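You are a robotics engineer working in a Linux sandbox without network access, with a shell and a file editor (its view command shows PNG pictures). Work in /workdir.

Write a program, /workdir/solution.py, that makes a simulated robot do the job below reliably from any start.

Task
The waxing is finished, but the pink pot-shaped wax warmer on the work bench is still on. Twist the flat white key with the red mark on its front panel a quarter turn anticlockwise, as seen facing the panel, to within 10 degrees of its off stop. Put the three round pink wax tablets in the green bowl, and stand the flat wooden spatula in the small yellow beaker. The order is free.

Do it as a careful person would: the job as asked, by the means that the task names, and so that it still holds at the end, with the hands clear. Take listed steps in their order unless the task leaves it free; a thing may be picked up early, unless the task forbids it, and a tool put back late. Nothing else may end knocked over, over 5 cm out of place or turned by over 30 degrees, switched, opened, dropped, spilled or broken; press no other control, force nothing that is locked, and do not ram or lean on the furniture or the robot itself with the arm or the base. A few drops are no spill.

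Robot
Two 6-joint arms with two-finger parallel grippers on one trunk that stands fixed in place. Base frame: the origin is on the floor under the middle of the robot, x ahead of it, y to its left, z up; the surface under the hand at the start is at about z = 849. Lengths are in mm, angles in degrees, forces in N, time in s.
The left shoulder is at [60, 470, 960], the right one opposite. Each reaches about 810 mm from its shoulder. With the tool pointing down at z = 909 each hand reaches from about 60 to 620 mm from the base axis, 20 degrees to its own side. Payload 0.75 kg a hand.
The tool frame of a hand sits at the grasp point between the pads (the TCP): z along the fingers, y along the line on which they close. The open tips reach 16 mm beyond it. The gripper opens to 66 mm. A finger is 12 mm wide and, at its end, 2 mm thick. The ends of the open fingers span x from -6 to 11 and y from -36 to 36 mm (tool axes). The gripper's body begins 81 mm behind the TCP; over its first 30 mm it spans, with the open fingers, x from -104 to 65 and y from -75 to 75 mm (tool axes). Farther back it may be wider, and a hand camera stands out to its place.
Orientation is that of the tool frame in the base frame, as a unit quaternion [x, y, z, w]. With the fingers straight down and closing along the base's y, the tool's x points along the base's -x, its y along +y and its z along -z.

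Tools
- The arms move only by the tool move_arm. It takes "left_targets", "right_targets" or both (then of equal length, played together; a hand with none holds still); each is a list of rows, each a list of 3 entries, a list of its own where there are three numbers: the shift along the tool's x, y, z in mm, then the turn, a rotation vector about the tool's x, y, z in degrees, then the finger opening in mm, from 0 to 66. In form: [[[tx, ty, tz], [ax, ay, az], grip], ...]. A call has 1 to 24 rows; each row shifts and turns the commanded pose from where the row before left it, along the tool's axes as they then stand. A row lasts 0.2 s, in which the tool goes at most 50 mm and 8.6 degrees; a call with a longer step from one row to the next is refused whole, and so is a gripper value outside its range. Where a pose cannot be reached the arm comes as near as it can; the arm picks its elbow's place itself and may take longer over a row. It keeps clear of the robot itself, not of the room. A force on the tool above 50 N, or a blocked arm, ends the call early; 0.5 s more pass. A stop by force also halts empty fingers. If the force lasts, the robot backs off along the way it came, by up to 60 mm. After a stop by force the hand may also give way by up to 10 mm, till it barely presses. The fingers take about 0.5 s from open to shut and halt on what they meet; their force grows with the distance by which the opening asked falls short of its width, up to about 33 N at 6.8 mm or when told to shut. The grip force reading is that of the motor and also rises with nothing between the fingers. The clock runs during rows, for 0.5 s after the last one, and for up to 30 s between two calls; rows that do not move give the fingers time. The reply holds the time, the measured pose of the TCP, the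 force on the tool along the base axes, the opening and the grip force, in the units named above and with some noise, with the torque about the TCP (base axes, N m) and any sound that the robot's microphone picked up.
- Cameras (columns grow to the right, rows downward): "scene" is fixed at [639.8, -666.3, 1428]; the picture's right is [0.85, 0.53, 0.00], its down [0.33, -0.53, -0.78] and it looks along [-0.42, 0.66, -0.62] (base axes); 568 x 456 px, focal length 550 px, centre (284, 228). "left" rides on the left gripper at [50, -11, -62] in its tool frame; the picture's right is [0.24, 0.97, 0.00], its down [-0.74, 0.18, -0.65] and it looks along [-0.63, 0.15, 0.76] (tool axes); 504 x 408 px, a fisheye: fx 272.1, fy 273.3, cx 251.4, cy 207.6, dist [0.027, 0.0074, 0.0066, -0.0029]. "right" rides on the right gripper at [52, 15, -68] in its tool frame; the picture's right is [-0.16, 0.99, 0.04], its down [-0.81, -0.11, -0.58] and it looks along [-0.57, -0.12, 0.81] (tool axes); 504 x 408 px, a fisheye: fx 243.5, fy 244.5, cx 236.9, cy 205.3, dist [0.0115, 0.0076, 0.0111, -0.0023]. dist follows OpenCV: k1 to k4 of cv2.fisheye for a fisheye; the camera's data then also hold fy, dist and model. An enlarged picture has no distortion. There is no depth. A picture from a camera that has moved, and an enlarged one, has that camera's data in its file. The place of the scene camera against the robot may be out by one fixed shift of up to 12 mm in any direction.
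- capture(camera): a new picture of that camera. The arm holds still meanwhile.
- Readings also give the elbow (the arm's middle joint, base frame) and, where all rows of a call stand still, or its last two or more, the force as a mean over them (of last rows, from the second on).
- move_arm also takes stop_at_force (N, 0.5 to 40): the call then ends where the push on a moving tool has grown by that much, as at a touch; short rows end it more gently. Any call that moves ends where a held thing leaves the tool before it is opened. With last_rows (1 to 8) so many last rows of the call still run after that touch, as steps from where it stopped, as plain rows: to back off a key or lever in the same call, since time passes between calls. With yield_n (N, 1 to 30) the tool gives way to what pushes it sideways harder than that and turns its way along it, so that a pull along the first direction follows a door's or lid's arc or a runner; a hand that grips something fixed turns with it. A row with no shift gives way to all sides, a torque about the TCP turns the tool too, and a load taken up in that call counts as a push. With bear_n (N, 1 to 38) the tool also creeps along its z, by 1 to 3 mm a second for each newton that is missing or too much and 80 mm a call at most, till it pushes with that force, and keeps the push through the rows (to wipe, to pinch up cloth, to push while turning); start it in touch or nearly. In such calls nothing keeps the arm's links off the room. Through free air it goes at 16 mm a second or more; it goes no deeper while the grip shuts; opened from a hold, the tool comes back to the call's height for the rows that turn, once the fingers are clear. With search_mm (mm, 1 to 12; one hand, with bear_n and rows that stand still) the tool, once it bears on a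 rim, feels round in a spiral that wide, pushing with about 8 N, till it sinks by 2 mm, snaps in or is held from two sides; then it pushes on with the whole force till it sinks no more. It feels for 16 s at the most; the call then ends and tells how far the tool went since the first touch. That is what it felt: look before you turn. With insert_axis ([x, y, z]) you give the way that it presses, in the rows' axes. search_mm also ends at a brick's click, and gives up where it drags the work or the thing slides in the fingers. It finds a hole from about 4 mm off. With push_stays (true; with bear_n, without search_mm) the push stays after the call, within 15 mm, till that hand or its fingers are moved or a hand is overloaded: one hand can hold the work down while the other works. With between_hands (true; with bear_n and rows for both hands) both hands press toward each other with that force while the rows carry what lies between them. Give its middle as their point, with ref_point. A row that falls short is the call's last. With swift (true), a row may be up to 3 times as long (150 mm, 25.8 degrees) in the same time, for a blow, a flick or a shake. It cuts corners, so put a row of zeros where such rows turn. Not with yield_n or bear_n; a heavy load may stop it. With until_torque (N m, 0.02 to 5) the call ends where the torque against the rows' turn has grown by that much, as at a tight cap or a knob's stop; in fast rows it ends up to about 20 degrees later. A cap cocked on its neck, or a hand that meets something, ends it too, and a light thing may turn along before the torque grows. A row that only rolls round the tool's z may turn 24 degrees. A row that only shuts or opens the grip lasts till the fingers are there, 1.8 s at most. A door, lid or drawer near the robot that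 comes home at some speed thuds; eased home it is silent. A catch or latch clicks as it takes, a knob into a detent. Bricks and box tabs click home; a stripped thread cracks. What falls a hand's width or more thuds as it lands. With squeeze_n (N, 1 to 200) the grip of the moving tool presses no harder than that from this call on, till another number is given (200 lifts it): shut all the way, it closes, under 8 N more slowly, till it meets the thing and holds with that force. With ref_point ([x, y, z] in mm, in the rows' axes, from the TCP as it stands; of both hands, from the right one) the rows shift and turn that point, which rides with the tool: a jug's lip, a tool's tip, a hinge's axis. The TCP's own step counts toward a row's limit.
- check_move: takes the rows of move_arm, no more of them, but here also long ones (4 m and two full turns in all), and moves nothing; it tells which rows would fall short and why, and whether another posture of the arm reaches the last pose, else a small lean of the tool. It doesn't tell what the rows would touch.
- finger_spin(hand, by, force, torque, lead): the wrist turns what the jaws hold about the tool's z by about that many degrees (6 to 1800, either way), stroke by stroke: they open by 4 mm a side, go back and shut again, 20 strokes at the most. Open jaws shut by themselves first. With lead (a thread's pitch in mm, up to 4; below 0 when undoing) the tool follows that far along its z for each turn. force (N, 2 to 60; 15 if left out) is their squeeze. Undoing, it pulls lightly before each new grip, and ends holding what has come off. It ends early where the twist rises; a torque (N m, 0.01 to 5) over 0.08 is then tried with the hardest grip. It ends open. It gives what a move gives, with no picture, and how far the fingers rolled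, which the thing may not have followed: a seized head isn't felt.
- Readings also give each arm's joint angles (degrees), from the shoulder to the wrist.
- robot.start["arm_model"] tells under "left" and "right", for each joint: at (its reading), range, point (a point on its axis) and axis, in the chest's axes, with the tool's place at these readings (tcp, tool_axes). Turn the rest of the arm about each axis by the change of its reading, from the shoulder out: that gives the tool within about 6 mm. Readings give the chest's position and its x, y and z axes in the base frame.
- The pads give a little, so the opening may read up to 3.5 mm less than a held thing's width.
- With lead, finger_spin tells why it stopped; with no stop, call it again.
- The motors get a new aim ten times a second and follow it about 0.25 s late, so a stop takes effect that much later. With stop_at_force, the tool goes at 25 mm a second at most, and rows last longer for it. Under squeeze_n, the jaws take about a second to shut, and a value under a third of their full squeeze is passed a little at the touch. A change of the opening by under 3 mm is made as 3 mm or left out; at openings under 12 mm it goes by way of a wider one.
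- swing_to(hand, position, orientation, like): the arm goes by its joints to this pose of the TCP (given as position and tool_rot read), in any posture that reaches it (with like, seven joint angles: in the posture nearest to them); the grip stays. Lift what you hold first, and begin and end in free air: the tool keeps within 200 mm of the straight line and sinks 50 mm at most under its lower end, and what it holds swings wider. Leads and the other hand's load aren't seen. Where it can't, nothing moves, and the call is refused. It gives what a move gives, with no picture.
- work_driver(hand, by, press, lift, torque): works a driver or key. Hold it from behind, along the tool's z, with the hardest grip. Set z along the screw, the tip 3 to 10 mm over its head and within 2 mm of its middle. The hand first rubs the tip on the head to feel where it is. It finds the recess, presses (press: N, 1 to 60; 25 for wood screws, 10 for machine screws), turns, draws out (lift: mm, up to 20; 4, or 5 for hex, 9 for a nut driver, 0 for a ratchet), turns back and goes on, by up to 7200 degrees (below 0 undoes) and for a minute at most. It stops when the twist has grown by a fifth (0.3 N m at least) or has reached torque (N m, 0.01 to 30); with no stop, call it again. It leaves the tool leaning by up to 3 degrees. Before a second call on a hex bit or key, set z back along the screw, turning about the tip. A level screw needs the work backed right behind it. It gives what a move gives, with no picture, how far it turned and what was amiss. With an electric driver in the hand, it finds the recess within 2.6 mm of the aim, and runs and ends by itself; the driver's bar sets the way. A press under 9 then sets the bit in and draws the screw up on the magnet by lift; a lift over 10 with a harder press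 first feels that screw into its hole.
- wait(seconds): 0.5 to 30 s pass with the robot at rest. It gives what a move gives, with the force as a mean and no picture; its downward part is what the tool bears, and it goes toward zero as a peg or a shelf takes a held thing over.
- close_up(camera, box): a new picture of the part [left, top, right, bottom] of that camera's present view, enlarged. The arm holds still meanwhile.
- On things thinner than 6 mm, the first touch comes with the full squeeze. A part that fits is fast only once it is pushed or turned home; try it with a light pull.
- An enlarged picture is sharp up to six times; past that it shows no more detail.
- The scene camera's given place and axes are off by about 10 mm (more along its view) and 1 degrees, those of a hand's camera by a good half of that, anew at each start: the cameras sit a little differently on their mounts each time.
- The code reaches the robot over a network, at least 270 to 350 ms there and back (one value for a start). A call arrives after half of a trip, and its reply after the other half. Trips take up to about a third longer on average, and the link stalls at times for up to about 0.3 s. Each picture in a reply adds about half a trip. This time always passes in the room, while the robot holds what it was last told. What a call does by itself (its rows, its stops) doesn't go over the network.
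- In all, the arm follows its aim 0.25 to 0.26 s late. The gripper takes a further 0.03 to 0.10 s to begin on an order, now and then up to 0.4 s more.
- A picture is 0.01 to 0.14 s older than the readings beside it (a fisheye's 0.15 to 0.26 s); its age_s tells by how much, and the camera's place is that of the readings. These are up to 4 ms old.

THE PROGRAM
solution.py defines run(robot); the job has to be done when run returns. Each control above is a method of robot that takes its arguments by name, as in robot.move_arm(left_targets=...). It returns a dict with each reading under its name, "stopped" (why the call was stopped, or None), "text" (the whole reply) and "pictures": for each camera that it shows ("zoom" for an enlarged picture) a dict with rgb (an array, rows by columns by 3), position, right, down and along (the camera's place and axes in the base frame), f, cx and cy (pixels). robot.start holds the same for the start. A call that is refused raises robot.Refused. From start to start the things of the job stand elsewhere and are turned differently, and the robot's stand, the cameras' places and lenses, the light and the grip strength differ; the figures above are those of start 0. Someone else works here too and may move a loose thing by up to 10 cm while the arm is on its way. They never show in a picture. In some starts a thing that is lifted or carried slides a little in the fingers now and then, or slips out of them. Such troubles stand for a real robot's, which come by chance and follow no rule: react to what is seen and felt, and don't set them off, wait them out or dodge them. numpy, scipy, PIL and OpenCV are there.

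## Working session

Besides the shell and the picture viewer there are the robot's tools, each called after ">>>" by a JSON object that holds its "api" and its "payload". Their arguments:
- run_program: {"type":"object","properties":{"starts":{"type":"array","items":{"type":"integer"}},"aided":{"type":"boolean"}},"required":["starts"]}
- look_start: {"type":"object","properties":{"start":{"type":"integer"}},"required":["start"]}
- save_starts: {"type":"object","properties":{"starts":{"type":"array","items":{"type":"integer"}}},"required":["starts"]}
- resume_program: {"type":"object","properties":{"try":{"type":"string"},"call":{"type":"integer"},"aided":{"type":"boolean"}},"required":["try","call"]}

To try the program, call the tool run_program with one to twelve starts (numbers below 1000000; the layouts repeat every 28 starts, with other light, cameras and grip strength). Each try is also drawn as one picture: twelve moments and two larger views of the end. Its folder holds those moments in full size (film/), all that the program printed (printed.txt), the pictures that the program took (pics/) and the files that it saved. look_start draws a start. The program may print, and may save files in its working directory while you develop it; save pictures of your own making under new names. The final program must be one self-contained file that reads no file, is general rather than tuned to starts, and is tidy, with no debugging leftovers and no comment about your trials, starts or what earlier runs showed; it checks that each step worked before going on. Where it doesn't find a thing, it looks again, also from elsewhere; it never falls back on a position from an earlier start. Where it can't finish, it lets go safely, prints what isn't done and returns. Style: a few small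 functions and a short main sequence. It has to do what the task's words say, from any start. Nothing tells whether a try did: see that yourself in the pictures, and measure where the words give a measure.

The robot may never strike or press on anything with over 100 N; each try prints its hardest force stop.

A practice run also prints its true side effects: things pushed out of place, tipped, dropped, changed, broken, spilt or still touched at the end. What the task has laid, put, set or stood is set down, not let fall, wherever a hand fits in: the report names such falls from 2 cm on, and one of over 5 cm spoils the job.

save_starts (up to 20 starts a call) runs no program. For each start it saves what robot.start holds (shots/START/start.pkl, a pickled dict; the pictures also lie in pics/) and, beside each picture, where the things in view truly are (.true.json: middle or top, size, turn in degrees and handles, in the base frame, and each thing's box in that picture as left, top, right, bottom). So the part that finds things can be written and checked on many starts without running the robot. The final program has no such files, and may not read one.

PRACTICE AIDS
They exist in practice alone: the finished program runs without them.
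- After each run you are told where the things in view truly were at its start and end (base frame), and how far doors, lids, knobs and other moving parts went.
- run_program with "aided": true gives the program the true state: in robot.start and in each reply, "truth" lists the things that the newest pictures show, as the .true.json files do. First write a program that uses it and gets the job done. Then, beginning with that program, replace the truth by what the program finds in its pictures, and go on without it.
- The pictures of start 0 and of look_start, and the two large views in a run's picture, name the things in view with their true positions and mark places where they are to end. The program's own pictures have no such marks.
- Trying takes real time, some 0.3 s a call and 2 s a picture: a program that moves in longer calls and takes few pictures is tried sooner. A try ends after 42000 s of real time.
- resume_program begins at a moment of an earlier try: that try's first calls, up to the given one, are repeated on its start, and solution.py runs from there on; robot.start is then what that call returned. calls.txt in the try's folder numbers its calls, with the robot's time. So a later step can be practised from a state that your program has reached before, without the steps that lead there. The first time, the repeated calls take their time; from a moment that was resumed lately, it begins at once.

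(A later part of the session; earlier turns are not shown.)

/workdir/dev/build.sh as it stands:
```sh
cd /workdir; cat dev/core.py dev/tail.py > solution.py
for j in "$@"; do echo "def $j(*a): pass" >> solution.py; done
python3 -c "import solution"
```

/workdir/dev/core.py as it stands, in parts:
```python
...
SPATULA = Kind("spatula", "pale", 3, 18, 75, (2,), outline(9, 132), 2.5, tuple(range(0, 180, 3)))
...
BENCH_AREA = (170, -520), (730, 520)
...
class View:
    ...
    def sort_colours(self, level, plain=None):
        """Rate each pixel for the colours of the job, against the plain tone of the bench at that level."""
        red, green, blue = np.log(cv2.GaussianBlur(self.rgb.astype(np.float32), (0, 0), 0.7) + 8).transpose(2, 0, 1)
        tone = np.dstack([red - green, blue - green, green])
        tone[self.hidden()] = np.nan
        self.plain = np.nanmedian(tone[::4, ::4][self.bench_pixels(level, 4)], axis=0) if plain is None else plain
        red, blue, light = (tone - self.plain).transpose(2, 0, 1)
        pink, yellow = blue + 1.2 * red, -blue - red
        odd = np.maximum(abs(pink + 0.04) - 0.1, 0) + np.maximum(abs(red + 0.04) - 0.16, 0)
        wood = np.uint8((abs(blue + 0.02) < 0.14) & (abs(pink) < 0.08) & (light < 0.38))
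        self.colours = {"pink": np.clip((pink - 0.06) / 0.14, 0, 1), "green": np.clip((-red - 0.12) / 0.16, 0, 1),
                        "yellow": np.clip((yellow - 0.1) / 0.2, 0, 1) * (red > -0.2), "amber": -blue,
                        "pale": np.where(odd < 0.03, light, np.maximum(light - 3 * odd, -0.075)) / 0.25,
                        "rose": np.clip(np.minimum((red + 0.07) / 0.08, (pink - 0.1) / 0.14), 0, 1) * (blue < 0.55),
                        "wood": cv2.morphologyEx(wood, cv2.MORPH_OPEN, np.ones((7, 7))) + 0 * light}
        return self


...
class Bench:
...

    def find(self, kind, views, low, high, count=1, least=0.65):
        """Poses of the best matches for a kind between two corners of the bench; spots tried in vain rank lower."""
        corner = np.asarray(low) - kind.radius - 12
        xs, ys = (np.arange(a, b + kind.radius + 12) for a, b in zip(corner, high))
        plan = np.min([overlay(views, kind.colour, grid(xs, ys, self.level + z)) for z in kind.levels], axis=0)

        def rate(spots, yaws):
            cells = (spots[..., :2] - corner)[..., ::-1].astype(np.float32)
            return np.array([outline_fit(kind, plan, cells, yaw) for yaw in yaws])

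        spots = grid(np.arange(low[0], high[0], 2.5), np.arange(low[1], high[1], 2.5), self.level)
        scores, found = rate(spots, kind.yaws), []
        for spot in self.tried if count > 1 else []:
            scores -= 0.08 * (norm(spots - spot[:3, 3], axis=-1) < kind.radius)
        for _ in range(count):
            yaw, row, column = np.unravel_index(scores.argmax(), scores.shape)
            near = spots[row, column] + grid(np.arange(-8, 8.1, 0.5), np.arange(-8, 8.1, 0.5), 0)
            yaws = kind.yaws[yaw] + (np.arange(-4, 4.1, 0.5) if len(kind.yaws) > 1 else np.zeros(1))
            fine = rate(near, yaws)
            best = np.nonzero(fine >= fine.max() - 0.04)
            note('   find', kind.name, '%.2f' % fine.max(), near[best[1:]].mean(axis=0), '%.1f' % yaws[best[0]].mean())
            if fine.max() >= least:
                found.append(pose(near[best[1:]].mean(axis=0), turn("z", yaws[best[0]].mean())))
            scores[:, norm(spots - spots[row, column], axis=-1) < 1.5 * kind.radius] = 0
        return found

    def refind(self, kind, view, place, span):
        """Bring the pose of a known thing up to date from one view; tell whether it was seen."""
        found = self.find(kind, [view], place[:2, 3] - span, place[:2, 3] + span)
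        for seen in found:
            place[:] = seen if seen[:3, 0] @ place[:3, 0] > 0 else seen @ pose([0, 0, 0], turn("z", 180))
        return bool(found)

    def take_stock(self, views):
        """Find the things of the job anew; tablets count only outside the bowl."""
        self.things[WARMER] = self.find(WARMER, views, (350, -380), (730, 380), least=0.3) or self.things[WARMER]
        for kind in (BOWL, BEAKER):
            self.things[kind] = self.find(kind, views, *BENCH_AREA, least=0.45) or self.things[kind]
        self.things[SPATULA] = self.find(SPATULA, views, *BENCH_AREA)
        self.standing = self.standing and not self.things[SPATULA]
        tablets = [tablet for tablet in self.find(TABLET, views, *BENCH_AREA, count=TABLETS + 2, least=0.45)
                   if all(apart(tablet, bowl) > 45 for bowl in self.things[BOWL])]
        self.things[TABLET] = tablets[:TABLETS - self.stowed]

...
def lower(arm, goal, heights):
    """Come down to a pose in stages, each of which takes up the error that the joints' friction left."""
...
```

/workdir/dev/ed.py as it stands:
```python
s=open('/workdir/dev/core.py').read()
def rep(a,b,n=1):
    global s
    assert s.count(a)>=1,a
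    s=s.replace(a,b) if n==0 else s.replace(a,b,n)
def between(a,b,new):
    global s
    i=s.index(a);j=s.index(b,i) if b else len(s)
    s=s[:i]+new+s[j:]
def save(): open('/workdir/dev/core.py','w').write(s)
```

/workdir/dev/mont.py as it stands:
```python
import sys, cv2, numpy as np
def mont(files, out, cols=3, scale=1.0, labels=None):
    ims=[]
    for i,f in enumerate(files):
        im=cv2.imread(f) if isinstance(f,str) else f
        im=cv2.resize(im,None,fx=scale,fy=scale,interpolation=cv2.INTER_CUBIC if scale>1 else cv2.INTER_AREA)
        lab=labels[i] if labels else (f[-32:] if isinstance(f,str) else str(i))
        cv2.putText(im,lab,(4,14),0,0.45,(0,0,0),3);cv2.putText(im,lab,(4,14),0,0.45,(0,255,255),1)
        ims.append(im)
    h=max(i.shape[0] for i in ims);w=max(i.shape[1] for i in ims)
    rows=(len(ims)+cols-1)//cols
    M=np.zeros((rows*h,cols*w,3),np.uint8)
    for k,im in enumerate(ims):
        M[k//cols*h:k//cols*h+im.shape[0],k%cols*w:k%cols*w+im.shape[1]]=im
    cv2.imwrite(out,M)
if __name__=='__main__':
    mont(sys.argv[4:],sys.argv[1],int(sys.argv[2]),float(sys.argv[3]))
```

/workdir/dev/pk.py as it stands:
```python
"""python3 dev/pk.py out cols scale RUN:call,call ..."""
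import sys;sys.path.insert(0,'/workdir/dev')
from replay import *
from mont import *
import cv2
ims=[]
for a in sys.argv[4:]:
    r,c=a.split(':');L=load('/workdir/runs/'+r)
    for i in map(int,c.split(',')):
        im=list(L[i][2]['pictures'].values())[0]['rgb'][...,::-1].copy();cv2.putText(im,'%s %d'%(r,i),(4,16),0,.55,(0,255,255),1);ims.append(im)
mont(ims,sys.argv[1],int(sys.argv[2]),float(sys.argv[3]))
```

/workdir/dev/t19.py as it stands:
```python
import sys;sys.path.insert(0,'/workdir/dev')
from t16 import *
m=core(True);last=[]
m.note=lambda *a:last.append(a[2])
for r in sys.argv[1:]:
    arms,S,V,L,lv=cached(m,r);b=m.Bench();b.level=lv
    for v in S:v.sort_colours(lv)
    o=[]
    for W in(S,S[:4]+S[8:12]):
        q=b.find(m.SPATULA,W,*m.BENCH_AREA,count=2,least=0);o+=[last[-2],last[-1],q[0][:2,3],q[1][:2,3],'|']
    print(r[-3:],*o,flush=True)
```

```bash
cd /workdir/dev; cat > e12.py <<'E'
from ed import *
rep('np.maximum(light - 3 * odd, -0.075)) / 0.25,','np.maximum(light - 3 * odd, -0.06)) / 0.2,')
rep('''count=1, least=0.65):
        """Poses of the best matches for a kind between two corners of the bench; spots tried in vain rank lower."""''','''count=1, least=0.65, darkest=-0.3):
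        """Poses of the best matches for a kind between two corners of the bench; spots tried in vain rank lower.

        Ratings below darkest count alike, so that the grain of the wood makes no outlines.
        """''')
rep("for z in kind.levels], axis=0)\n","for z in kind.levels], axis=0).clip(darkest)\n")
rep("place[:2, 3] - span, place[:2, 3] + span)","place[:2, 3] - span, place[:2, 3] + span, darkest=-10)")
rep("up to date from one view; tell","up to date from one view, also in the hand's shadow; tell")
save()
E
python3 e12.py; bash build.sh; cd ..; python3 dev/t19.py $(cat /tmp/R1) > /tmp/a.txt & python3 dev/t19.py $(cat /tmp/R2) > /tmp/b.txt; wait; cat /tmp/a.txt /tmp/b.txt | sed 's/\[[^]]*\]//g' | paste - - -
```

```text
rt1 1.00 0.61   | 1.00 0.63   |	t10 1.00 0.73   | 1.00 0.83   |	rt2 1.00 0.69   | 1.00 0.74   |
t20 1.00 0.64   | 1.00 0.58   |	t27 1.00 0.64   | 1.00 0.68   |	115 1.00 0.69   | 1.00 0.69   |
116 1.00 0.77   | 1.00 0.77   |	118 1.00 0.65   | 1.00 0.66   |	119 1.00 0.65   | 1.00 0.62   |
120 1.00 0.56   | 1.00 0.59   |	121 1.00 0.80   | 1.00 0.79   |	123 1.00 0.81   | 1.00 0.85   |
124 1.00 0.69   | 1.00 0.66   |	135 1.00 0.60   | 1.00 0.54   |	136 1.00 0.69   | 1.00 0.64   |
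t26 1.00 0.71   | 1.00 0.69   |	125 1.00 0.67   | 1.00 0.67   |	126 1.00 0.69   | 1.00 0.68   |
127 1.00 0.74   | 1.00 0.69   |	128 1.00 0.73   | 1.00 0.62   |	129 1.00 0.83   | 1.00 0.81   |
130 1.00 0.65   | 1.00 0.65   |	131 1.00 0.63   | 1.00 0.59   |	132 1.00 0.66   | 1.00 0.61   |
133 1.00 0.59   | 1.00 0.57   |	134 1.00 0.70   | 1.00 0.72   |	
```

```bash
cd /workdir/dev; cat > e13.py <<'E'
from ed import *
rep("self.find(SPATULA, views, *BENCH_AREA)","self.find(SPATULA, views, *BENCH_AREA, least=0.9 if self.standing else 0.7)")
save()
E
python3 e13.py; bash build.sh
```

```text
(no output)
```

>>> {"api": "run_program", "payload": {"starts": [125,133,137,138,139,140,141,142,145,150,151,152]}}

```text
start 125: the program ran to its end; ended at 450 s after 243 calls; force stops 0; side effects: none; picture: runs/014_start125/film.png
truly, at the start (base frame, mm): 
truly, at the end (base frame, mm): wax warmer dial middle [579.0, -52.0, 893.0], turned to 0.0 degrees (shut 0.0, open 180.0); wax tablet middle [293.0, 182.0, 860.0], turned 86.0 degrees; mask bowl middle [292.0, 184.0, 877.0], turned 68.0 degrees; wax tablet middle [304.0, 167.0, 872.0], turned 16.0 degrees; wax tablet middle [281.0, 201.0, 869.0], turned 1.0 degrees; wooden spatula middle [343.0, -249.0, 918.0], turned -36.0 degrees; rinse beaker top [328.0, -238.0, 853.0], turned 19.0 degrees; rinse beaker middle [328.0, -238.0, 892.0], turned 19.0 degrees; lid middle [510.0, -290.0, 918.0], turned -123.0 degrees; nail tip holder middle [499.0, -438.0, 861.0], turned -56.0 degrees; bath salt jar middle [510.0, -290.0, 886.0], turned -123.0 degrees; scaled tap aerator middle [544.0, 419.0, 856.0], turned -92.0 degrees; silver bracelet middle [546.0, 489.0, 854.0], turned -92.0 degrees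; ultrasonic cleaner start button middle [594.0, 382.0, 907.0], slid to -0.0 (shut 0.0, open 2.0); mouth guard middle [548.0, 359.0, 855.0], turned -92.0 degrees; nail lamp start button middle [625.0, -454.0, 943.0], slid to -0.0 (shut 0.0, open 2.0)
truly, parts that move: wax warmer dial turns from 0 (shut) to 180 (open) degrees: 90 at the start, -0 to 90 on the way, 0 at the end; face steamer switch turns from -12 (shut) to 12 (open) degrees: -12 at the start, -12 to -12 on the way, -12 at the end; nail lamp start button slides from 0 (shut) to 2 (open) mm: -0 at the start, -0 to -0 on the way, -0 at the end; uv steriliser start button slides from 0 (shut) to 2 (open) mm: -0 at the start, -0 to -0 on the way, -0 at the end; ultrasonic cleaner start button slides from 0 (shut) to 2 (open) mm: -0 at the start, -0 to -0 on the way, -0 at the end; uv steriliser lid turns from 0 (shut) to 105 (open) degrees: -0 at the start, -0 to -0 on the way, -0 at the end
Setback: the wax tablet is not where it was seen

start 133: the program ran to its end; ended at 355 s after 209 calls; force stops 0; side effects: none; picture: runs/014_start133/film.png
truly, at the start (base frame, mm): wax warmer dial middle [609.0, 44.0, 895.0], turned to 90.0 degrees (shut 0.0, open 180.0); wax tablet middle [531.0, 74.0, 857.0], turned -1.0 degrees; mask bowl middle [429.0, 274.0, 879.0], turned 18.0 degrees; wax tablet middle [325.0, 119.0, 857.0], turned -89.0 degrees; wax tablet middle [299.0, 52.0, 857.0], turned 124.0 degrees; wooden spatula middle [311.0, -74.0, 852.0], turned -71.0 degrees; rinse beaker top [413.0, -313.0, 855.0], turned -69.0 degrees; rinse beaker middle [413.0, -313.0, 894.0], turned -69.0 degrees; lid middle [590.0, -172.0, 919.0], turned -85.0 degrees; bath salt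 jar middle [590.0, -172.0, 887.0], turned -85.0 degrees; comb middle [533.0, 294.0, 853.0], turned -82.0 degrees; uv steriliser start button middle [638.0, 207.0, 940.0], slid to -0.0 (shut 0.0, open 2.0); face steamer switch middle [645.0, -141.0, 885.0], turned to -12.0 degrees (shut -12.0, open 12.0); toothbrush middle [578.0, 297.0, 858.0], turned -87.0 degrees
truly, at the end (base frame, mm): wax warmer dial middle [615.0, 50.0, 895.0], turned to 0.0 degrees (shut 0.0, open 180.0); wax tablet middle [447.0, 263.0, 873.0], turned 25.0 degrees; mask bowl middle [429.0, 274.0, 879.0], turned 18.0 degrees; wax tablet middle [428.0, 272.0, 861.0], turned -49.0 degrees; wax tablet middle [408.0, 281.0, 871.0], turned 90.0 degrees; wooden spatula middle [424.0, -327.0, 919.0], turned -50.0 degrees; rinse beaker top [413.0, -313.0, 855.0], turned -69.0 degrees; rinse beaker middle [413.0, -313.0, 894.0], turned -69.0 degrees; scaled tap aerator middle [534.0, 514.0, 857.0], turned -85.0 degrees; mouth guard middle [544.0, 455.0, 857.0], turned -85.0 degrees; ultrasonic cleaner start button middle [587.0, 484.0, 909.0], slid to -0.0 (shut 0.0, open 2.0); comb middle [533.0, 294.0, 853.0], turned -82.0 degrees; silver bracelet middle [528.0, 584.0, 856.0], turned -85.0 degrees; toothbrush middle [578.0, 297.0, 858.0], turned -87.0 degrees; ultrasonic cleaner lid middle [666.0, 536.0, 967.0], turned to -0.0 degrees (shut 0.0, open 105.0); nail tip holder middle [608.0, -323.0, 862.0], turned -85.0 degrees
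truly, parts that move: wax warmer dial turns from 0 (shut) to 180 (open) degrees: 90 at the start, -0 to 90 on the way, 0 at the end; uv steriliser start button slides from 0 (shut) to 2 (open) mm: -0 at the start, -0 to -0 on the way, -0 at the end; face steamer switch turns from -12 (shut) to 12 (open) degrees: -12 at the start, -12 to -12 on the way, -12 at the end; ultrasonic cleaner lid turns from 0 (shut) to 105 (open) degrees: -0 at the start, -0 to -0 on the way, -0 at the end; ultrasonic cleaner start button slides from 0 (shut) to 2 (open) mm: -0 at the start, -0 to -0 on the way, -0 at the end; uv steriliser lid turns from 0 (shut) to 105 (open) degrees: -0 at the start, -0 to -0 on the way, -0 at the end; nail lamp start button slides from 0 (shut) to 2 (open) mm: -0 at the start, -0 to -0 on the way, -0 at the end

start 137: the program ran to its end; ended at 637 s after 335 calls; force stops 0; side effects: none; picture: runs/014_start137/film.png
truly, at the start (base frame, mm): wax warmer dial middle [570.0, -63.0, 903.0], turned to 90.0 degrees (shut 0.0, open 180.0); wax tablet middle [486.0, 124.0, 865.0], turned -103.0 degrees; mask bowl middle [340.0, 194.0, 886.0], turned -12.0 degrees; wax tablet middle [336.0, -106.0, 865.0], turned -113.0 degrees; wax tablet middle [448.0, -10.0, 865.0], turned 121.0 degrees; wooden spatula middle [450.0, -180.0, 860.0], turned 176.0 degrees; rinse beaker top [286.0, -296.0, 863.0], turned -136.0 degrees; rinse beaker middle [286.0, -296.0, 901.0], turned -136.0 degrees; lid middle [486.0, -328.0, 927.0], turned -55.0 degrees; bath salt jar middle [486.0, -328.0, 895.0], turned -55.0 degrees; face steamer switch middle [581.0, -251.0, 893.0], turned to -12.0 degrees (shut -12.0, open 12.0); steamer mask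 middle [663.0, -262.0, 1022.0], turned -93.0 degrees; nail tip holder middle [520.0, -426.0, 871.0], turned -93.0 degrees; comb middle [534.0, 194.0, 861.0], turned -90.0 degrees; face steamer middle [654.0, -262.0, 919.0], turned -93.0 degrees; uv steriliser start button middle [621.0, 95.0, 948.0], slid to -0.0 (shut 0.0, open 2.0)
truly, at the end (base frame, mm): wax warmer dial middle [581.0, -60.0, 903.0], turned to 0.0 degrees (shut 0.0, open 180.0); wax tablet middle [324.0, 209.0, 879.0], turned 179.0 degrees; mask bowl middle [339.0, 194.0, 886.0], turned -12.0 degrees; wax tablet middle [355.0, 180.0, 880.0], turned 71.0 degrees; wax tablet middle [340.0, 194.0, 869.0], turned 128.0 degrees; wooden spatula middle [279.0, -269.0, 937.0], turned 112.0 degrees; rinse beaker top [286.0, -296.0, 863.0], turned -136.0 degrees; rinse beaker middle [286.0, -296.0, 901.0], turned -136.0 degrees; lid middle [486.0, -328.0, 927.0], turned -55.0 degrees; bath salt jar middle [486.0, -328.0, 895.0], turned -55.0 degrees; nail tip holder middle [520.0, -426.0, 871.0], turned -93.0 degrees; scaled tap aerator middle [559.0, 413.0, 865.0], turned -93.0 degrees; silver bracelet middle [562.0, 483.0, 864.0], turned -93.0 degrees; nail lamp start button middle [623.0, -461.0, 952.0], slid to -0.0 (shut 0.0, open 2.0); heated roller middle [505.0, -646.0, 888.0], turned -93.0 degrees; mouth guard middle [561.0, 353.0, 865.0], turned -93.0 degrees
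truly, parts that move: wax warmer dial turns from 0 (shut) to 180 (open) degrees: 90 at the start, -0 to 90.9 on the way, 0 at the end; face steamer switch turns from -12 (shut) to 12 (open) degrees: -12 at the start, -12 to -12 on the way, -12 at the end; uv steriliser start button slides from 0 (shut) to 2 (open) mm: -0 at the start, -0 to -0 on the way, -0 at the end; nail lamp start button slides from 0 (shut) to 2 (open) mm: -0 at the start, -0 to -0 on the way, -0 at the end; ultrasonic cleaner start button slides from 0 (shut) to 2 (open) mm: -0 at the start, -0 to -0 on the way, -0 at the end; ultrasonic cleaner lid turns from 0 (shut) to 105 (open) degrees: -0 at the start, -0 to -0 on the way, -0 at the end; uv steriliser lid turns from 0 (shut) to 105 (open) degrees: -0 at the start, -0 to -0 on the way, -0 at the end
Setback: the wax tablet has slipped out of the left hand
Setback: the wax tablet is not where it was seen
Setback: the spatula has slipped out of the right hand

start 138: the program ran to its end; ended at 819 s after 408 calls; force stops 0; side effects: none; picture: runs/014_start138/film.png
truly, at the start (base frame, mm): wax warmer dial middle [621.0, -67.0, 889.0], turned to 90.0 degrees (shut 0.0, open 180.0); wax tablet middle [464.0, 47.0, 852.0], turned -114.0 degrees; mask bowl middle [506.0, 215.0, 873.0], turned 159.0 degrees; wax tablet middle [463.0, -76.0, 852.0], turned 159.0 degrees; wax tablet middle [529.0, -101.0, 852.0], turned -129.0 degrees; wooden spatula middle [348.0, -158.0, 847.0], turned 37.0 degrees; rinse beaker top [469.0, -267.0, 849.0], turned -69.0 degrees; rinse beaker middle [469.0, -267.0, 888.0], turned -69.0 degrees; lid middle [563.0, -327.0, 914.0], turned -96.0 degrees; bath salt jar middle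 [563.0, -327.0, 882.0], turned -96.0 degrees; face steamer switch middle [619.0, -255.0, 880.0], turned to -12.0 degrees (shut -12.0, open 12.0); steamer mask middle [700.0, -272.0, 1009.0], turned -96.0 degrees; comb middle [604.0, 198.0, 847.0], turned -95.0 degrees; uv steriliser start button middle [683.0, 87.0, 935.0], slid to -0.0 (shut 0.0, open 2.0); toothbrush middle [639.0, 181.0, 853.0], turned -96.0 degrees; nail tip holder middle [541.0, -473.0, 857.0], turned -92.0 degrees
truly, at the end (base frame, mm): wax warmer dial middle [632.0, -66.0, 889.0], turned to 0.0 degrees (shut 0.0, open 180.0); wax tablet middle [507.0, 213.0, 856.0], turned -97.0 degrees; mask bowl middle [504.0, 214.0, 873.0], turned 158.0 degrees; wax tablet middle [463.0, -76.0, 852.0], turned 159.0 degrees; wax tablet middle [486.0, 224.0, 865.0], turned -109.0 degrees; wooden spatula middle [487.0, -288.0, 923.0], turned -49.0 degrees; rinse beaker top [469.0, -267.0, 849.0], turned -69.0 degrees; rinse beaker middle [469.0, -267.0, 888.0], turned -69.0 degrees; lid middle [563.0, -327.0, 914.0], turned -96.0 degrees; nail tip holder middle [541.0, -473.0, 857.0], turned -92.0 degrees; bath salt jar middle [563.0, -327.0, 882.0], turned -96.0 degrees; heated roller middle [517.0, -644.0, 874.0], turned -96.0 degrees; nail lamp start button middle [648.0, -468.0, 939.0], slid to -0.0 (shut 0.0, open 2.0)
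truly, parts that move: wax warmer dial turns from 0 (shut) to 180 (open) degrees: 90 at the start, -0 to 90.1 on the way, 0 at the end; face steamer switch turns from -12 (shut) to 12 (open) degrees: -12 at the start, -12 to -12 on the way, -12 at the end; uv steriliser start button slides from 0 (shut) to 2 (open) mm: -0 at the start, -0 to -0 on the way, -0 at the end; nail lamp start button slides from 0 (shut) to 2 (open) mm: -0 at the start, -0 to -0 on the way, -0 at the end; ultrasonic cleaner start button slides from 0 (shut) to 2 (open) mm: -0 at the start, -0 to -0 on the way, -0 at the end; uv steriliser lid turns from 0 (shut) to 105 (open) degrees: -0 at the start, -0 to -0 on the way, -0 at the end; ultrasonic cleaner lid turns from 0 (shut) to 105 (open) degrees: -0 at the start, -0 to -0 on the way, -0 at the end
Setback: the wax tablet is not where it was seen
Setback: the wax tablet is not where it was seen
Setback: the wax tablet is not where it was seen
Setback: the wax tablet is not where it was seen
Setback: the wax tablet is not where it was seen
Setback: no wax tablet is in sight
Setback: no wax tablet is in sight
Setback: no wax tablet is in sight
Not done: put the wax tablets in the bowl.

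start 139: the program ran to its end; ended at 365 s after 205 calls; force stops 0; side effects: none; picture: runs/014_start139/film.png
truly, at the start (base frame, mm): wax warmer dial middle [612.0, 50.0, 897.0], turned to 90.0 degrees (shut 0.0, open 180.0); wax tablet middle [522.0, 100.0, 860.0], turned -105.0 degrees; mask bowl middle [477.0, 246.0, 881.0], turned -61.0 degrees; wax tablet middle [328.0, 124.0, 860.0], turned 49.0 degrees; wax tablet middle [418.0, -11.0, 860.0], turned -98.0 degrees; wooden spatula middle [355.0, -121.0, 855.0], turned 76.0 degrees; rinse beaker top [462.0, -273.0, 857.0], turned -97.0 degrees; rinse beaker middle [462.0, -273.0, 896.0], turned -97.0 degrees; lid middle [561.0, -263.0, 922.0], turned -63.0 degrees; bath salt jar middle [561.0, -263.0, 890.0], turned -63.0 degrees; face steamer switch middle [619.0, -138.0, 888.0], turned to -12.0 degrees (shut -12.0, open 12.0); uv steriliser start button middle [668.0, 206.0, 943.0], slid to -0.0 (shut 0.0, open 2.0); comb middle [579.0, 314.0, 855.0], turned -89.0 degrees; steamer mask middle [700.0, -152.0, 1017.0], turned -94.0 degrees; toothbrush middle [625.0, 309.0, 861.0], turned -95.0 degrees; nail tip holder middle [531.0, -364.0, 865.0], turned -72.0 degrees
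truly, at the end (base frame, mm): wax warmer dial middle [617.0, 44.0, 897.0], turned to 0.0 degrees (shut 0.0, open 180.0); wax tablet middle [460.0, 259.0, 871.0], turned -95.0 degrees; mask bowl middle [475.0, 247.0, 881.0], turned -61.0 degrees; wax tablet middle [485.0, 241.0, 864.0], turned 72.0 degrees; wax tablet middle [494.0, 239.0, 877.0], turned -72.0 degrees; wooden spatula middle [475.0, -286.0, 922.0], turned -46.0 degrees; rinse beaker top [462.0, -273.0, 857.0], turned -97.0 degrees; rinse beaker middle [462.0, -273.0, 896.0], turned -97.0 degrees; heated roller middle [533.0, -531.0, 882.0], turned -94.0 degrees; nail tip holder middle [531.0, -364.0, 865.0], turned -72.0 degrees; heated roller middle [529.0, -581.0, 882.0], turned -94.0 degrees; lid middle [561.0, -263.0, 922.0], turned -63.0 degrees; heated roller middle [526.0, -631.0, 882.0], turned -94.0 degrees; bath salt jar middle [561.0, -263.0, 890.0], turned -63.0 degrees; nail lamp start button middle [656.0, -349.0, 947.0], slid to -0.0 (shut 0.0, open 2.0); comb middle [579.0, 314.0, 855.0], turned -89.0 degrees
truly, parts that move: wax warmer dial turns from 0 (shut) to 180 (open) degrees: 90 at the start, -0 to 90 on the way, 0 at the end; face steamer switch turns from -12 (shut) to 12 (open) degrees: -12 at the start, -12 to -12 on the way, -12 at the end; uv steriliser start button slides from 0 (shut) to 2 (open) mm: -0 at the start, -0 to -0 on the way, -0 at the end; ultrasonic cleaner start button slides from 0 (shut) to 2 (open) mm: -0 at the start, -0 to -0 on the way, -0 at the end; nail lamp start button slides from 0 (shut) to 2 (open) mm: -0 at the start, -0 to -0 on the way, -0 at the end; roller set switch turns from -12 (shut) to 12 (open) degrees: -12 at the start,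 -12 to -12 on the way, -12 at the end; uv steriliser lid turns from 0 (shut) to 105 (open) degrees: -0 at the start, -0 to -0 on the way, -0 at the end

start 140: the program ran to its end; ended at 437 s after 244 calls; force stops 0; side effects: none; picture: runs/014_start140/film.png
truly, at the start (base frame, mm): wax warmer dial middle [563.0, -25.0, 893.0], turned to 90.0 degrees (shut 0.0, open 180.0); wax tablet middle [471.0, 92.0, 855.0], turned -49.0 degrees; mask bowl middle [355.0, 218.0, 876.0], turned -62.0 degrees; wax tablet middle [361.0, 26.0, 855.0], turned 124.0 degrees; wax tablet middle [380.0, -61.0, 855.0], turned -135.0 degrees; wooden spatula middle [337.0, -285.0, 850.0], turned -160.0 degrees; rinse beaker top [366.0, -368.0, 853.0], turned 180.0 degrees; rinse beaker middle [366.0, -368.0, 891.0], turned 180.0 degrees; lid middle [530.0, -233.0, 917.0], turned -125.0 degrees; bath salt jar middle [530.0, -233.0, 885.0], turned -125.0 degrees; comb middle [495.0, 230.0, 850.0], turned -90.0 degrees; face steamer switch middle [591.0, -211.0, 883.0], turned to -12.0 degrees (shut -12.0, open 12.0); uv steriliser start button middle [600.0, 137.0, 938.0], slid to -0.0 (shut 0.0, open 2.0); toothbrush middle [539.0, 217.0, 856.0], turned -90.0 degrees; nail tip holder middle [528.0, -371.0, 859.0], turned -112.0 degrees; steamer mask middle [674.0, -215.0, 1012.0], turned -87.0 degrees
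truly, at the end (base frame, mm): wax warmer dial middle [574.0, -23.0, 893.0], turned to 0.0 degrees (shut 0.0, open 180.0); wax tablet middle [334.0, 232.0, 868.0], turned -19.0 degrees; mask bowl middle [350.0, 220.0, 876.0], turned -62.0 degrees; wax tablet middle [369.0, 206.0, 870.0], turned 140.0 degrees; wax tablet middle [353.0, 218.0, 859.0], turned -117.0 degrees; wooden spatula middle [380.0, -379.0, 917.0], turned 139.0 degrees; rinse beaker middle [367.0, -368.0, 891.0], turned 180.0 degrees; scaled tap aerator middle [510.0, 448.0, 855.0], turned -87.0 degrees; ultrasonic cleaner start button middle [562.0, 416.0, 907.0], slid to -0.0 (shut 0.0, open 2.0); mouth guard middle [518.0, 389.0, 855.0], turned -87.0 degrees; silver bracelet middle [507.0, 518.0, 854.0], turned -87.0 degrees; nail tip holder middle [528.0, -371.0, 859.0], turned -112.0 degrees; lid middle [530.0, -233.0, 917.0], turned -125.0 degrees; bath salt jar middle [530.0, -233.0, 885.0], turned -125.0 degrees; comb middle [495.0, 230.0, 850.0], turned -90.0 degrees; ultrasonic cleaner lid middle [643.0, 464.0, 965.0], turned to -0.0 degrees (shut 0.0, open 105.0)
truly, parts that move: wax warmer dial turns from 0 (shut) to 180 (open) degrees: 90 at the start, -0 to 90 on the way, 0 at the end; face steamer switch turns from -12 (shut) to 12 (open) degrees: -12 at the start, -12 to -12 on the way, -12 at the end; uv steriliser start button slides from 0 (shut) to 2 (open) mm: -0 at the start, -0 to -0 on the way, -0 at the end; ultrasonic cleaner lid turns from 0 (shut) to 105 (open) degrees: -0 at the start, -0 to -0 on the way, -0 at the end; ultrasonic cleaner start button slides from 0 (shut) to 2 (open) mm: -0 at the start, -0 to -0 on the way, -0 at the end; uv steriliser lid turns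 from 0 (shut) to 105 (open) degrees: -0 at the start, -0 to -0 on the way, -0 at the end; nail lamp start button slides from 0 (shut) to 2 (open) mm: -0 at the start, -0 to -0 on the way, -0 at the end
Setback: the wax tablet is not where it was seen

start 141: the program ran to its end; ended at 356 s after 207 calls; force stops 0; side effects: none; picture: runs/014_start141/film.png
truly, at the start (base frame, mm): wax warmer dial middle [620.0, 58.0, 891.0], turned to 90.0 degrees (shut 0.0, open 180.0); wax tablet middle [494.0, 118.0, 853.0], turned 110.0 degrees; mask bowl middle [393.0, 306.0, 875.0], turned -92.0 degrees; wax tablet middle [407.0, 93.0, 853.0], turned -157.0 degrees; wax tablet middle [507.0, 18.0, 853.0], turned -11.0 degrees; wooden spatula middle [385.0, -8.0, 848.0], turned -105.0 degrees; rinse beaker top [476.0, -294.0, 851.0], turned 91.0 degrees; rinse beaker middle [476.0, -294.0, 889.0], turned 91.0 degrees; lid middle [587.0, -189.0, 915.0], turned -89.0 degrees; bath salt jar middle [587.0, -189.0, 883.0], turned -89.0 degrees; comb middle [550.0, 293.0, 849.0], turned -86.0 degrees; uv steriliser start button middle [648.0, 222.0, 936.0], slid to -0.0 (shut 0.0, open 2.0); face steamer switch middle [658.0, -126.0, 881.0], turned to -12.0 degrees (shut -12.0, open 12.0); toothbrush middle [588.0, 317.0, 854.0], turned -86.0 degrees
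truly, at the end (base frame, mm): wax warmer dial middle [631.0, 57.0, 891.0], turned to 0.0 degrees (shut 0.0, open 180.0); wax tablet middle [371.0, 316.0, 867.0], turned 118.0 degrees; mask bowl middle [392.0, 306.0, 875.0], turned -92.0 degrees; wax tablet middle [390.0, 306.0, 857.0], turned -106.0 degrees; wax tablet middle [411.0, 298.0, 867.0], turned 14.0 degrees; wooden spatula middle [487.0, -307.0, 915.0], turned -51.0 degrees; rinse beaker top [476.0, -294.0, 851.0], turned 91.0 degrees; rinse beaker middle [476.0, -294.0, 889.0], turned 91.0 degrees; mouth guard middle [551.0, 469.0, 853.0], turned -84.0 degrees; scaled tap aerator middle [540.0, 528.0, 853.0], turned -84.0 degrees; silver bracelet middle [533.0, 597.0, 852.0], turned -84.0 degrees; comb middle [550.0, 293.0, 849.0], turned -86.0 degrees; toothbrush middle [588.0, 317.0, 854.0], turned -86.0 degrees; lid middle [587.0, -189.0, 915.0], turned -89.0 degrees
truly, parts that move: wax warmer dial turns from 0 (shut) to 180 (open) degrees: 90 at the start, -0 to 90 on the way, 0 at the end; uv steriliser start button slides from 0 (shut) to 2 (open) mm: -0 at the start, -0 to -0 on the way, -0 at the end; face steamer switch turns from -12 (shut) to 12 (open) degrees: -12 at the start, -12 to -12 on the way, -12 at the end; ultrasonic cleaner start button slides from 0 (shut) to 2 (open) mm: -0 at the start, -0 to -0 on the way, -0 at the end; ultrasonic cleaner lid turns from 0 (shut) to 105 (open) degrees: -0 at the start, -0 to -0 on the way, -0 at the end; uv steriliser lid turns from 0 (shut) to 105 (open) degrees: -0 at the start, -0 to -0 on the way, -0 at the end; nail lamp start button slides from 0 (shut) to 2 (open) mm: -0 at the start, -0 to -0 on the way, -0 at the end

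start 142: the program ran to its end; ended at 529 s after 287 calls; force stops 0; side effects: none; picture: runs/014_start142/film.png
truly, at the start (base frame, mm): wax warmer dial middle [623.0, 61.0, 899.0], turned to 90.0 degrees (shut 0.0, open 180.0); wax tablet middle [537.0, 183.0, 861.0], turned 119.0 degrees; mask bowl middle [341.0, 317.0, 882.0], turned 46.0 degrees; wax tablet middle [308.0, 149.0, 861.0], turned 56.0 degrees; wax tablet middle [395.0, 27.0, 861.0], turned -110.0 degrees; wooden spatula middle [517.0, -47.0, 856.0], turned -14.0 degrees; rinse beaker top [395.0, -246.0, 859.0], turned -111.0 degrees; rinse beaker middle [395.0, -246.0, 897.0], turned -111.0 degrees; comb middle [547.0, 316.0, 857.0], turned -84.0 degrees; uv steriliser start button middle [651.0, 225.0, 944.0], slid to -0.0 (shut 0.0, open 2.0); lid middle [589.0, -222.0, 923.0], turned -32.0 degrees; toothbrush middle [588.0, 307.0, 862.0], turned -81.0 degrees; bath salt jar middle [589.0, -222.0, 891.0], turned -32.0 degrees; face steamer switch middle [661.0, -123.0, 889.0], turned to -12.0 degrees (shut -12.0, open 12.0)
truly, at the end (base frame, mm): wax warmer dial middle [628.0, 58.0, 899.0], turned to 0.0 degrees (shut 0.0, open 180.0); wax tablet middle [322.0, 328.0, 875.0], turned 112.0 degrees; mask bowl middle [341.0, 318.0, 882.0], turned 47.0 degrees; wax tablet middle [341.0, 318.0, 865.0], turned 36.0 degrees; wax tablet middle [360.0, 308.0, 875.0], turned -67.0 degrees; wooden spatula middle [411.0, -252.0, 923.0], turned 154.0 degrees; rinse beaker top [395.0, -246.0, 859.0], turned -111.0 degrees; rinse beaker middle [395.0, -246.0, 897.0], turned -111.0 degrees; mouth guard middle [555.0, 471.0, 861.0], turned -84.0 degrees; scaled tap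 aerator middle [544.0, 531.0, 861.0], turned -84.0 degrees; ultrasonic cleaner start button middle [598.0, 501.0, 913.0], slid to -0.0 (shut 0.0, open 2.0); comb middle [547.0, 316.0, 857.0], turned -84.0 degrees; silver bracelet middle [538.0, 600.0, 860.0], turned -84.0 degrees; lid middle [589.0, -222.0, 923.0], turned -32.0 degrees; nail tip holder middle [617.0, -365.0, 865.0], turned -125.0 degrees; toothbrush middle [588.0, 307.0, 862.0], turned -81.0 degrees
truly, parts that move: wax warmer dial turns from 0 (shut) to 180 (open) degrees: 90 at the start, -0 to 90 on the way, 0 at the end; uv steriliser start button slides from 0 (shut) to 2 (open) mm: -0 at the start, -0 to -0 on the way, -0 at the end; face steamer switch turns from -12 (shut) to 12 (open) degrees: -12 at the start, -12 to -12 on the way, -12 at the end; ultrasonic cleaner start button slides from 0 (shut) to 2 (open) mm: -0 at the start, -0 to -0 on the way, -0 at the end; uv steriliser lid turns from 0 (shut) to 105 (open) degrees: -0 at the start, -0 to -0 on the way, -0 at the end; nail lamp start button slides from 0 (shut) to 2 (open) mm: -0 at the start, -0 to -0 on the way, -0 at the end; ultrasonic cleaner lid turns from 0 (shut) to 105 (open) degrees: -0 at the start, -0 to -0 on the way, -0 at the end
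Setback: the wax tablet is not where it was seen
Setback: the wax tablet has slipped out of the left hand

start 145: the program ran to its end; ended at 374 s after 207 calls; force stops 0; side effects: none; picture: runs/014_start145/film.png
truly, at the start (base frame, mm): wax warmer dial middle [614.0, -70.0, 897.0], turned to 90.0 degrees (shut 0.0, open 180.0); wax tablet middle [445.0, 77.0, 859.0], turned -72.0 degrees; mask bowl middle [403.0, 191.0, 881.0], turned 111.0 degrees; wax tablet middle [377.0, -21.0, 859.0], turned 175.0 degrees; wax tablet middle [531.0, -45.0, 859.0], turned -105.0 degrees; wooden spatula middle [489.0, -213.0, 854.0], turned 32.0 degrees; rinse beaker top [419.0, -328.0, 857.0], turned 72.0 degrees; rinse beaker middle [419.0, -328.0, 895.0], turned 72.0 degrees; lid middle [590.0, -320.0, 921.0], turned -86.0 degrees; bath salt jar middle [590.0, -320.0, 889.0], turned -86.0 degrees; comb middle [541.0, 188.0, 855.0], turned -84.0 degrees; face steamer switch middle [652.0, -255.0, 887.0], turned to -12.0 degrees (shut -12.0, open 12.0); uv steriliser start button middle [643.0, 93.0, 942.0], slid to -0.0 (shut 0.0, open 2.0); toothbrush middle [582.0, 177.0, 860.0], turned -84.0 degrees; steamer mask middle [735.0, -255.0, 1016.0], turned -85.0 degrees; nail tip holder middle [616.0, -437.0, 864.0], turned -85.0 degrees
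truly, at the end (base frame, mm): wax warmer dial middle [628.0, -67.0, 897.0], turned to 4.8 degrees (shut 0.0, open 180.0); wax tablet middle [403.0, 190.0, 863.0], turned -66.0 degrees; mask bowl middle [403.0, 191.0, 881.0], turned 111.0 degrees; wax tablet middle [386.0, 205.0, 873.0], turned -159.0 degrees; wax tablet middle [415.0, 172.0, 874.0], turned -109.0 degrees; wooden spatula middle [437.0, -331.0, 921.0], turned -7.0 degrees; rinse beaker middle [419.0, -328.0, 895.0], turned 72.0 degrees; silver bracelet middle [530.0, 469.0, 858.0], turned -85.0 degrees; scaled tap aerator middle [537.0, 399.0, 859.0], turned -85.0 degrees; ultrasonic cleaner start button middle [591.0, 369.0, 911.0], slid to -0.0 (shut 0.0, open 2.0); mouth guard middle [548.0, 340.0, 859.0], turned -85.0 degrees; lid middle [590.0, -320.0, 921.0], turned -86.0 degrees; bath salt jar middle [590.0, -320.0, 889.0], turned -86.0 degrees; ultrasonic cleaner lid middle [669.0, 422.0, 969.0], turned to -0.0 degrees (shut 0.0, open 105.0); nail tip holder middle [616.0, -437.0, 864.0], turned -85.0 degrees; comb middle [541.0, 188.0, 855.0], turned -84.0 degrees
truly, parts that move: wax warmer dial turns from 0 (shut) to 180 (open) degrees: 90 at the start, 4.8 to 90 on the way, 4.8 at the end; face steamer switch turns from -12 (shut) to 12 (open) degrees: -12 at the start, -12 to -12 on the way, -12 at the end; uv steriliser start button slides from 0 (shut) to 2 (open) mm: -0 at the start, -0 to -0 on the way, -0 at the end; ultrasonic cleaner start button slides from 0 (shut) to 2 (open) mm: -0 at the start, -0 to -0 on the way, -0 at the end; ultrasonic cleaner lid turns from 0 (shut) to 105 (open) degrees: -0 at the start, -0 to -0 on the way, -0 at the end; uv steriliser lid turns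 from 0 (shut) to 105 (open) degrees: -0 at the start, -0 to -0 on the way, -0 at the end; nail lamp start button slides from 0 (shut) to 2 (open) mm: -0 at the start, -0 to -0 on the way, -0 at the end

start 150: the program ran to its end; ended at 400 s after 211 calls; force stops 0; side effects: none; picture: runs/014_start150/film.png
truly, at the start (base frame, mm): wax warmer dial middle [658.0, 98.0, 894.0], turned to 90.0 degrees (shut 0.0, open 180.0); wax tablet middle [485.0, 184.0, 856.0], turned -148.0 degrees; mask bowl middle [404.0, 316.0, 878.0], turned 165.0 degrees; wax tablet middle [404.0, 178.0, 856.0], turned -131.0 degrees; wax tablet middle [497.0, 61.0, 856.0], turned -176.0 degrees; wooden spatula middle [374.0, 7.0, 851.0], turned -164.0 degrees; rinse beaker top [447.0, -108.0, 854.0], turned 148.0 degrees; rinse beaker middle [447.0, -108.0, 892.0], turned 148.0 degrees; lid middle [587.0, -118.0, 918.0], turned -68.0 degrees; bath salt jar middle [587.0, -118.0, 886.0], turned -68.0 degrees; face steamer switch middle [655.0, -90.0, 884.0], turned to -12.0 degrees (shut -12.0, open 12.0)
truly, at the end (base frame, mm): wax warmer dial middle [666.0, 92.0, 894.0], turned to 1.9 degrees (shut 0.0, open 180.0); wax tablet middle [383.0, 324.0, 870.0], turned -137.0 degrees; mask bowl middle [404.0, 316.0, 878.0], turned 165.0 degrees; wax tablet middle [403.0, 317.0, 860.0], turned -101.0 degrees; wax tablet middle [423.0, 308.0, 872.0], turned -156.0 degrees; wooden spatula middle [465.0, -107.0, 918.0], turned 1.0 degrees; rinse beaker top [447.0, -108.0, 854.0], turned 148.0 degrees; heated roller middle [549.0, -478.0, 879.0], turned -97.0 degrees; heated roller middle [543.0, -528.0, 879.0], turned -97.0 degrees; heated roller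 middle [537.0, -578.0, 879.0], turned -97.0 degrees; nail tip holder middle [574.0, -310.0, 862.0], turned -79.0 degrees; rinse beaker middle [447.0, -108.0, 892.0], turned 148.0 degrees; roller set switch middle [585.0, -604.0, 878.0], turned to -12.0 degrees (shut -12.0, open 12.0)
truly, parts that move: wax warmer dial turns from 0 (shut) to 180 (open) degrees: 90 at the start, 1.6 to 91.9 on the way, 1.9 at the end; face steamer switch turns from -12 (shut) to 12 (open) degrees: -12 at the start, -12 to -12 on the way, -12 at the end; roller set switch turns from -12 (shut) to 12 (open) degrees: -12 at the start, -12 to -12 on the way, -12 at the end; uv steriliser start button slides from 0 (shut) to 2 (open) mm: -0 at the start, -0 to -0 on the way, -0 at the end; nail lamp start button slides from 0 (shut) to 2 (open) mm: -0 at the start, -0 to -0 on the way, -0 at the end; uv steriliser lid turns from 0 (shut) to 105 (open) degrees: -0 at the start, -0 to -0 on the way, -0 at the end

start 151: the program ran to its end; ended at 400 s after 213 calls; force stops 0; side effects: none; picture: runs/014_start151/film.png
truly, at the start (base frame, mm): wax warmer dial middle [584.0, -15.0, 892.0], turned to 90.0 degrees (shut 0.0, open 180.0); wax tablet middle [498.0, 12.0, 854.0], turned 45.0 degrees; mask bowl middle [422.0, 174.0, 875.0], turned 169.0 degrees; wax tablet middle [323.0, -22.0, 854.0], turned -36.0 degrees; wax tablet middle [412.0, 56.0, 854.0], turned -45.0 degrees; wooden spatula middle [332.0, -191.0, 849.0], turned 107.0 degrees; rinse beaker top [435.0, -131.0, 852.0], turned -85.0 degrees; rinse beaker middle [435.0, -131.0, 890.0], turned -85.0 degrees; lid middle [546.0, -272.0, 916.0], turned -131.0 degrees; comb middle [515.0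, 239.0, 850.0], turned -84.0 degrees; uv steriliser start button middle [614.0, 148.0, 937.0], slid to -0.0 (shut 0.0, open 2.0); toothbrush middle [551.0, 230.0, 855.0], turned -83.0 degrees; bath salt jar middle [546.0, -272.0, 884.0], turned -131.0 degrees; face steamer switch middle [619.0, -200.0, 882.0], turned to -12.0 degrees (shut -12.0, open 12.0); uv steriliser middle [666.0, 228.0, 890.0], turned -85.0 degrees; steamer mask middle [702.0, -201.0, 1011.0], turned -85.0 degrees
truly, at the end (base frame, mm): wax warmer dial middle [597.0, -14.0, 892.0], turned to 0.0 degrees (shut 0.0, open 180.0); wax tablet middle [438.0, 162.0, 866.0], turned 49.0 degrees; mask bowl middle [422.0, 173.0, 875.0], turned 169.0 degrees; wax tablet middle [418.0, 177.0, 858.0], turned -13.0 degrees; wax tablet middle [408.0, 185.0, 871.0], turned -157.0 degrees; wooden spatula middle [462.0, -125.0, 926.0], turned -167.0 degrees; rinse beaker top [435.0, -131.0, 852.0], turned -85.0 degrees; scaled tap aerator middle [511.0, 456.0, 854.0], turned -85.0 degrees; ultrasonic cleaner start button middle [564.0, 425.0, 906.0], slid to -0.0 (shut 0.0, open 2.0); silver bracelet middle [505.0, 525.0, 853.0], turned -85.0 degrees; mouth guard middle [521.0, 396.0, 854.0], turned -85.0 degrees; lid middle [546.0, -272.0, 916.0], turned -131.0 degrees; ultrasonic cleaner lid middle [644.0, 477.0, 964.0], turned to -0.0 degrees (shut 0.0, open 105.0); bath salt jar middle [546.0, -272.0, 884.0], turned -131.0 degrees; comb middle [515.0, 239.0, 850.0], turned -84.0 degrees; rinse beaker middle [435.0, -131.0, 890.0], turned -85.0 degrees
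truly, parts that move: wax warmer dial turns from 0 (shut) to 180 (open) degrees: 90 at the start, -0 to 90 on the way, 0 at the end; uv steriliser start button slides from 0 (shut) to 2 (open) mm: -0 at the start, -0 to -0 on the way, -0 at the end; face steamer switch turns from -12 (shut) to 12 (open) degrees: -12 at the start, -12 to -12 on the way, -12 at the end; ultrasonic cleaner start button slides from 0 (shut) to 2 (open) mm: -0 at the start, -0 to -0 on the way, -0 at the end; ultrasonic cleaner lid turns from 0 (shut) to 105 (open) degrees: -0 at the start, -0 to -0 on the way, -0 at the end; uv steriliser lid turns from 0 (shut) to 105 (open) degrees: -0 at the start, -0 to -0 on the way, -0 at the end; nail lamp start button slides from 0 (shut) to 2 (open) mm: -0 at the start, -0 to -0 on the way, -0 at the end

start 152: the program ran to its end; ended at 367 s after 209 calls; force stops 0; side effects: none; picture: runs/014_start152/film.png
truly, at the start (base frame, mm): wax warmer dial middle [604.0, -6.0, 895.0], turned to 90.0 degrees (shut 0.0, open 180.0); wax tablet middle [497.0, 71.0, 858.0], turned -47.0 degrees; mask bowl middle [349.0, 268.0, 879.0], turned -17.0 degrees; wax tablet middle [322.0, 106.0, 858.0], turned 113.0 degrees; wax tablet middle [306.0, -111.0, 858.0], turned 160.0 degrees; wooden spatula middle [443.0, -288.0, 853.0], turned 33.0 degrees; rinse beaker top [534.0, -167.0, 855.0], turned 122.0 degrees; rinse beaker middle [534.0, -167.0, 894.0], turned 122.0 degrees; lid middle [577.0, -259.0, 920.0], turned -71.0 degrees; bath salt jar middle [577.0, -259.0, 888.0], turned -71.0 degrees; comb middle [527.0, 247.0, 853.0], turned 96.0 degrees; face steamer switch middle [644.0, -190.0, 886.0], turned to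 -12.0 degrees (shut -12.0, open 12.0); uv steriliser start button middle [630.0, 158.0, 941.0], slid to -0.0 (shut 0.0, open 2.0); toothbrush middle [567.0, 243.0, 859.0], turned -83.0 degrees; nail tip holder middle [573.0, -386.0, 862.0], turned -40.0 degrees; steamer mask middle [726.0, -189.0, 1015.0], turned -84.0 degrees
truly, at the end (base frame, mm): wax warmer dial middle [612.0, -6.0, 895.0], turned to 0.0 degrees (shut 0.0, open 180.0); wax tablet middle [365.0, 256.0, 873.0], turned -40.0 degrees; mask bowl middle [349.0, 268.0, 879.0], turned -17.0 degrees; wax tablet middle [350.0, 268.0, 862.0], turned 134.0 degrees; wax tablet middle [332.0, 281.0, 871.0], turned 138.0 degrees; wooden spatula middle [551.0, -166.0, 919.0], turned -178.0 degrees; rinse beaker top [534.0, -167.0, 855.0], turned 122.0 degrees; scaled tap aerator middle [519.0, 463.0, 858.0], turned -84.0 degrees; silver bracelet middle [512.0, 532.0, 856.0], turned -84.0 degrees; mouth guard middle [531.0, 404.0, 857.0], turned -84.0 degrees; lid middle [577.0, -259.0, 920.0], turned -71.0 degrees; nail tip holder middle [573.0, -386.0, 862.0], turned -40.0 degrees; comb middle [527.0, 247.0, 853.0], turned 96.0 degrees; ultrasonic cleaner lid middle [651.0, 487.0, 968.0], turned to -0.0 degrees (shut 0.0, open 105.0); bath salt jar middle [577.0, -259.0, 888.0], turned -71.0 degrees; rinse beaker middle [534.0, -167.0, 894.0], turned 122.0 degrees
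truly, parts that move: wax warmer dial turns from 0 (shut) to 180 (open) degrees: 90 at the start, -0 to 90 on the way, 0 at the end; face steamer switch turns from -12 (shut) to 12 (open) degrees: -12 at the start, -12 to -12 on the way, -12 at the end; uv steriliser start button slides from 0 (shut) to 2 (open) mm: -0 at the start, -0 to -0 on the way, -0 at the end; ultrasonic cleaner lid turns from 0 (shut) to 105 (open) degrees: -0 at the start, -0 to -0 on the way, -0 at the end; ultrasonic cleaner start button slides from 0 (shut) to 2 (open) mm: -0 at the start, -0 to -0 on the way, -0 at the end; uv steriliser lid turns from 0 (shut) to 105 (open) degrees: -0 at the start, -0 to -0 on the way, -0 at the end; nail lamp start button slides from 0 (shut) to 2 (open) mm: -0 at the start, -0 to -0 on the way, -0 at the end
```

```bash
cd /workdir; grep -B1 "not where" runs/014_start138/notes.txt | grep find; grep -E "tablet 0.[4-9].* 46[0-9]\.. +-[78]" runs/014_start138/notes.txt | head -4; for r in 137 140 142; do grep -B1 "not where" runs/014_start$r/notes.txt | grep find; done; sed -n '/switch_off/,/stand_spatula/p' runs/014_start145/notes.txt | cut -c1-150 | tail -8; python3 dev/pk.py view/k.png 3 0.8 014_start138:$(grep -B1 "not where" runs/014_start138/notes.txt | grep find | head -3 | sed 's/^\[\([0-9]*\)\].*/\1/' | paste -sd,)
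```

```text
[56]    find wax tablet 0.46 [454.7 -70.7 845.7] 0.0
[172]    find wax tablet 0.60 [455.6 -71.9 845.7] 0.0
[203]    find wax tablet 0.56 [454.6 -70.9 845.7] 0.0
[234]    find wax tablet 0.57 [455.2 -71.4 845.7] 0.0
[265]    find wax tablet 0.58 [454.9 -71.3 845.7] 0.0
[164]    find wax tablet 0.00 [292.3  37.  858.5] 0.0
[121]    find wax tablet 0.00 [356.8  21.9 849.6] 0.0
[119]    find wax tablet 0.00 [398.2  28.5 855.2] 0.0
[152]    choose 360 right slack 20 gap 46/10 [ 45.2  58.7  52.2 -61.4  40.8 -17.3] [ 83.6   6.5 -54.5]
[157]    near [  0.8  -2.5 -37.2] [ -0.3   0.7 -23.4] [ -0.5  -0.3 -11.1] [-0.   1.3 -4.5] [ 1.1 -0.   0.6]
[158]    width 8.9 17.1
[159]    roll [ 5.8 -3.4  3.9] [0.5 0.7 0.9] 13.3
[166]    mark 1.05 18.1
[169]    mark 1.03 17.4
[169]    key [614.2 -65.9 897.2] miss 0.0 angle 3.1 from guess [10.7 -0.2 -0.8]
[169] stand_spatula
```

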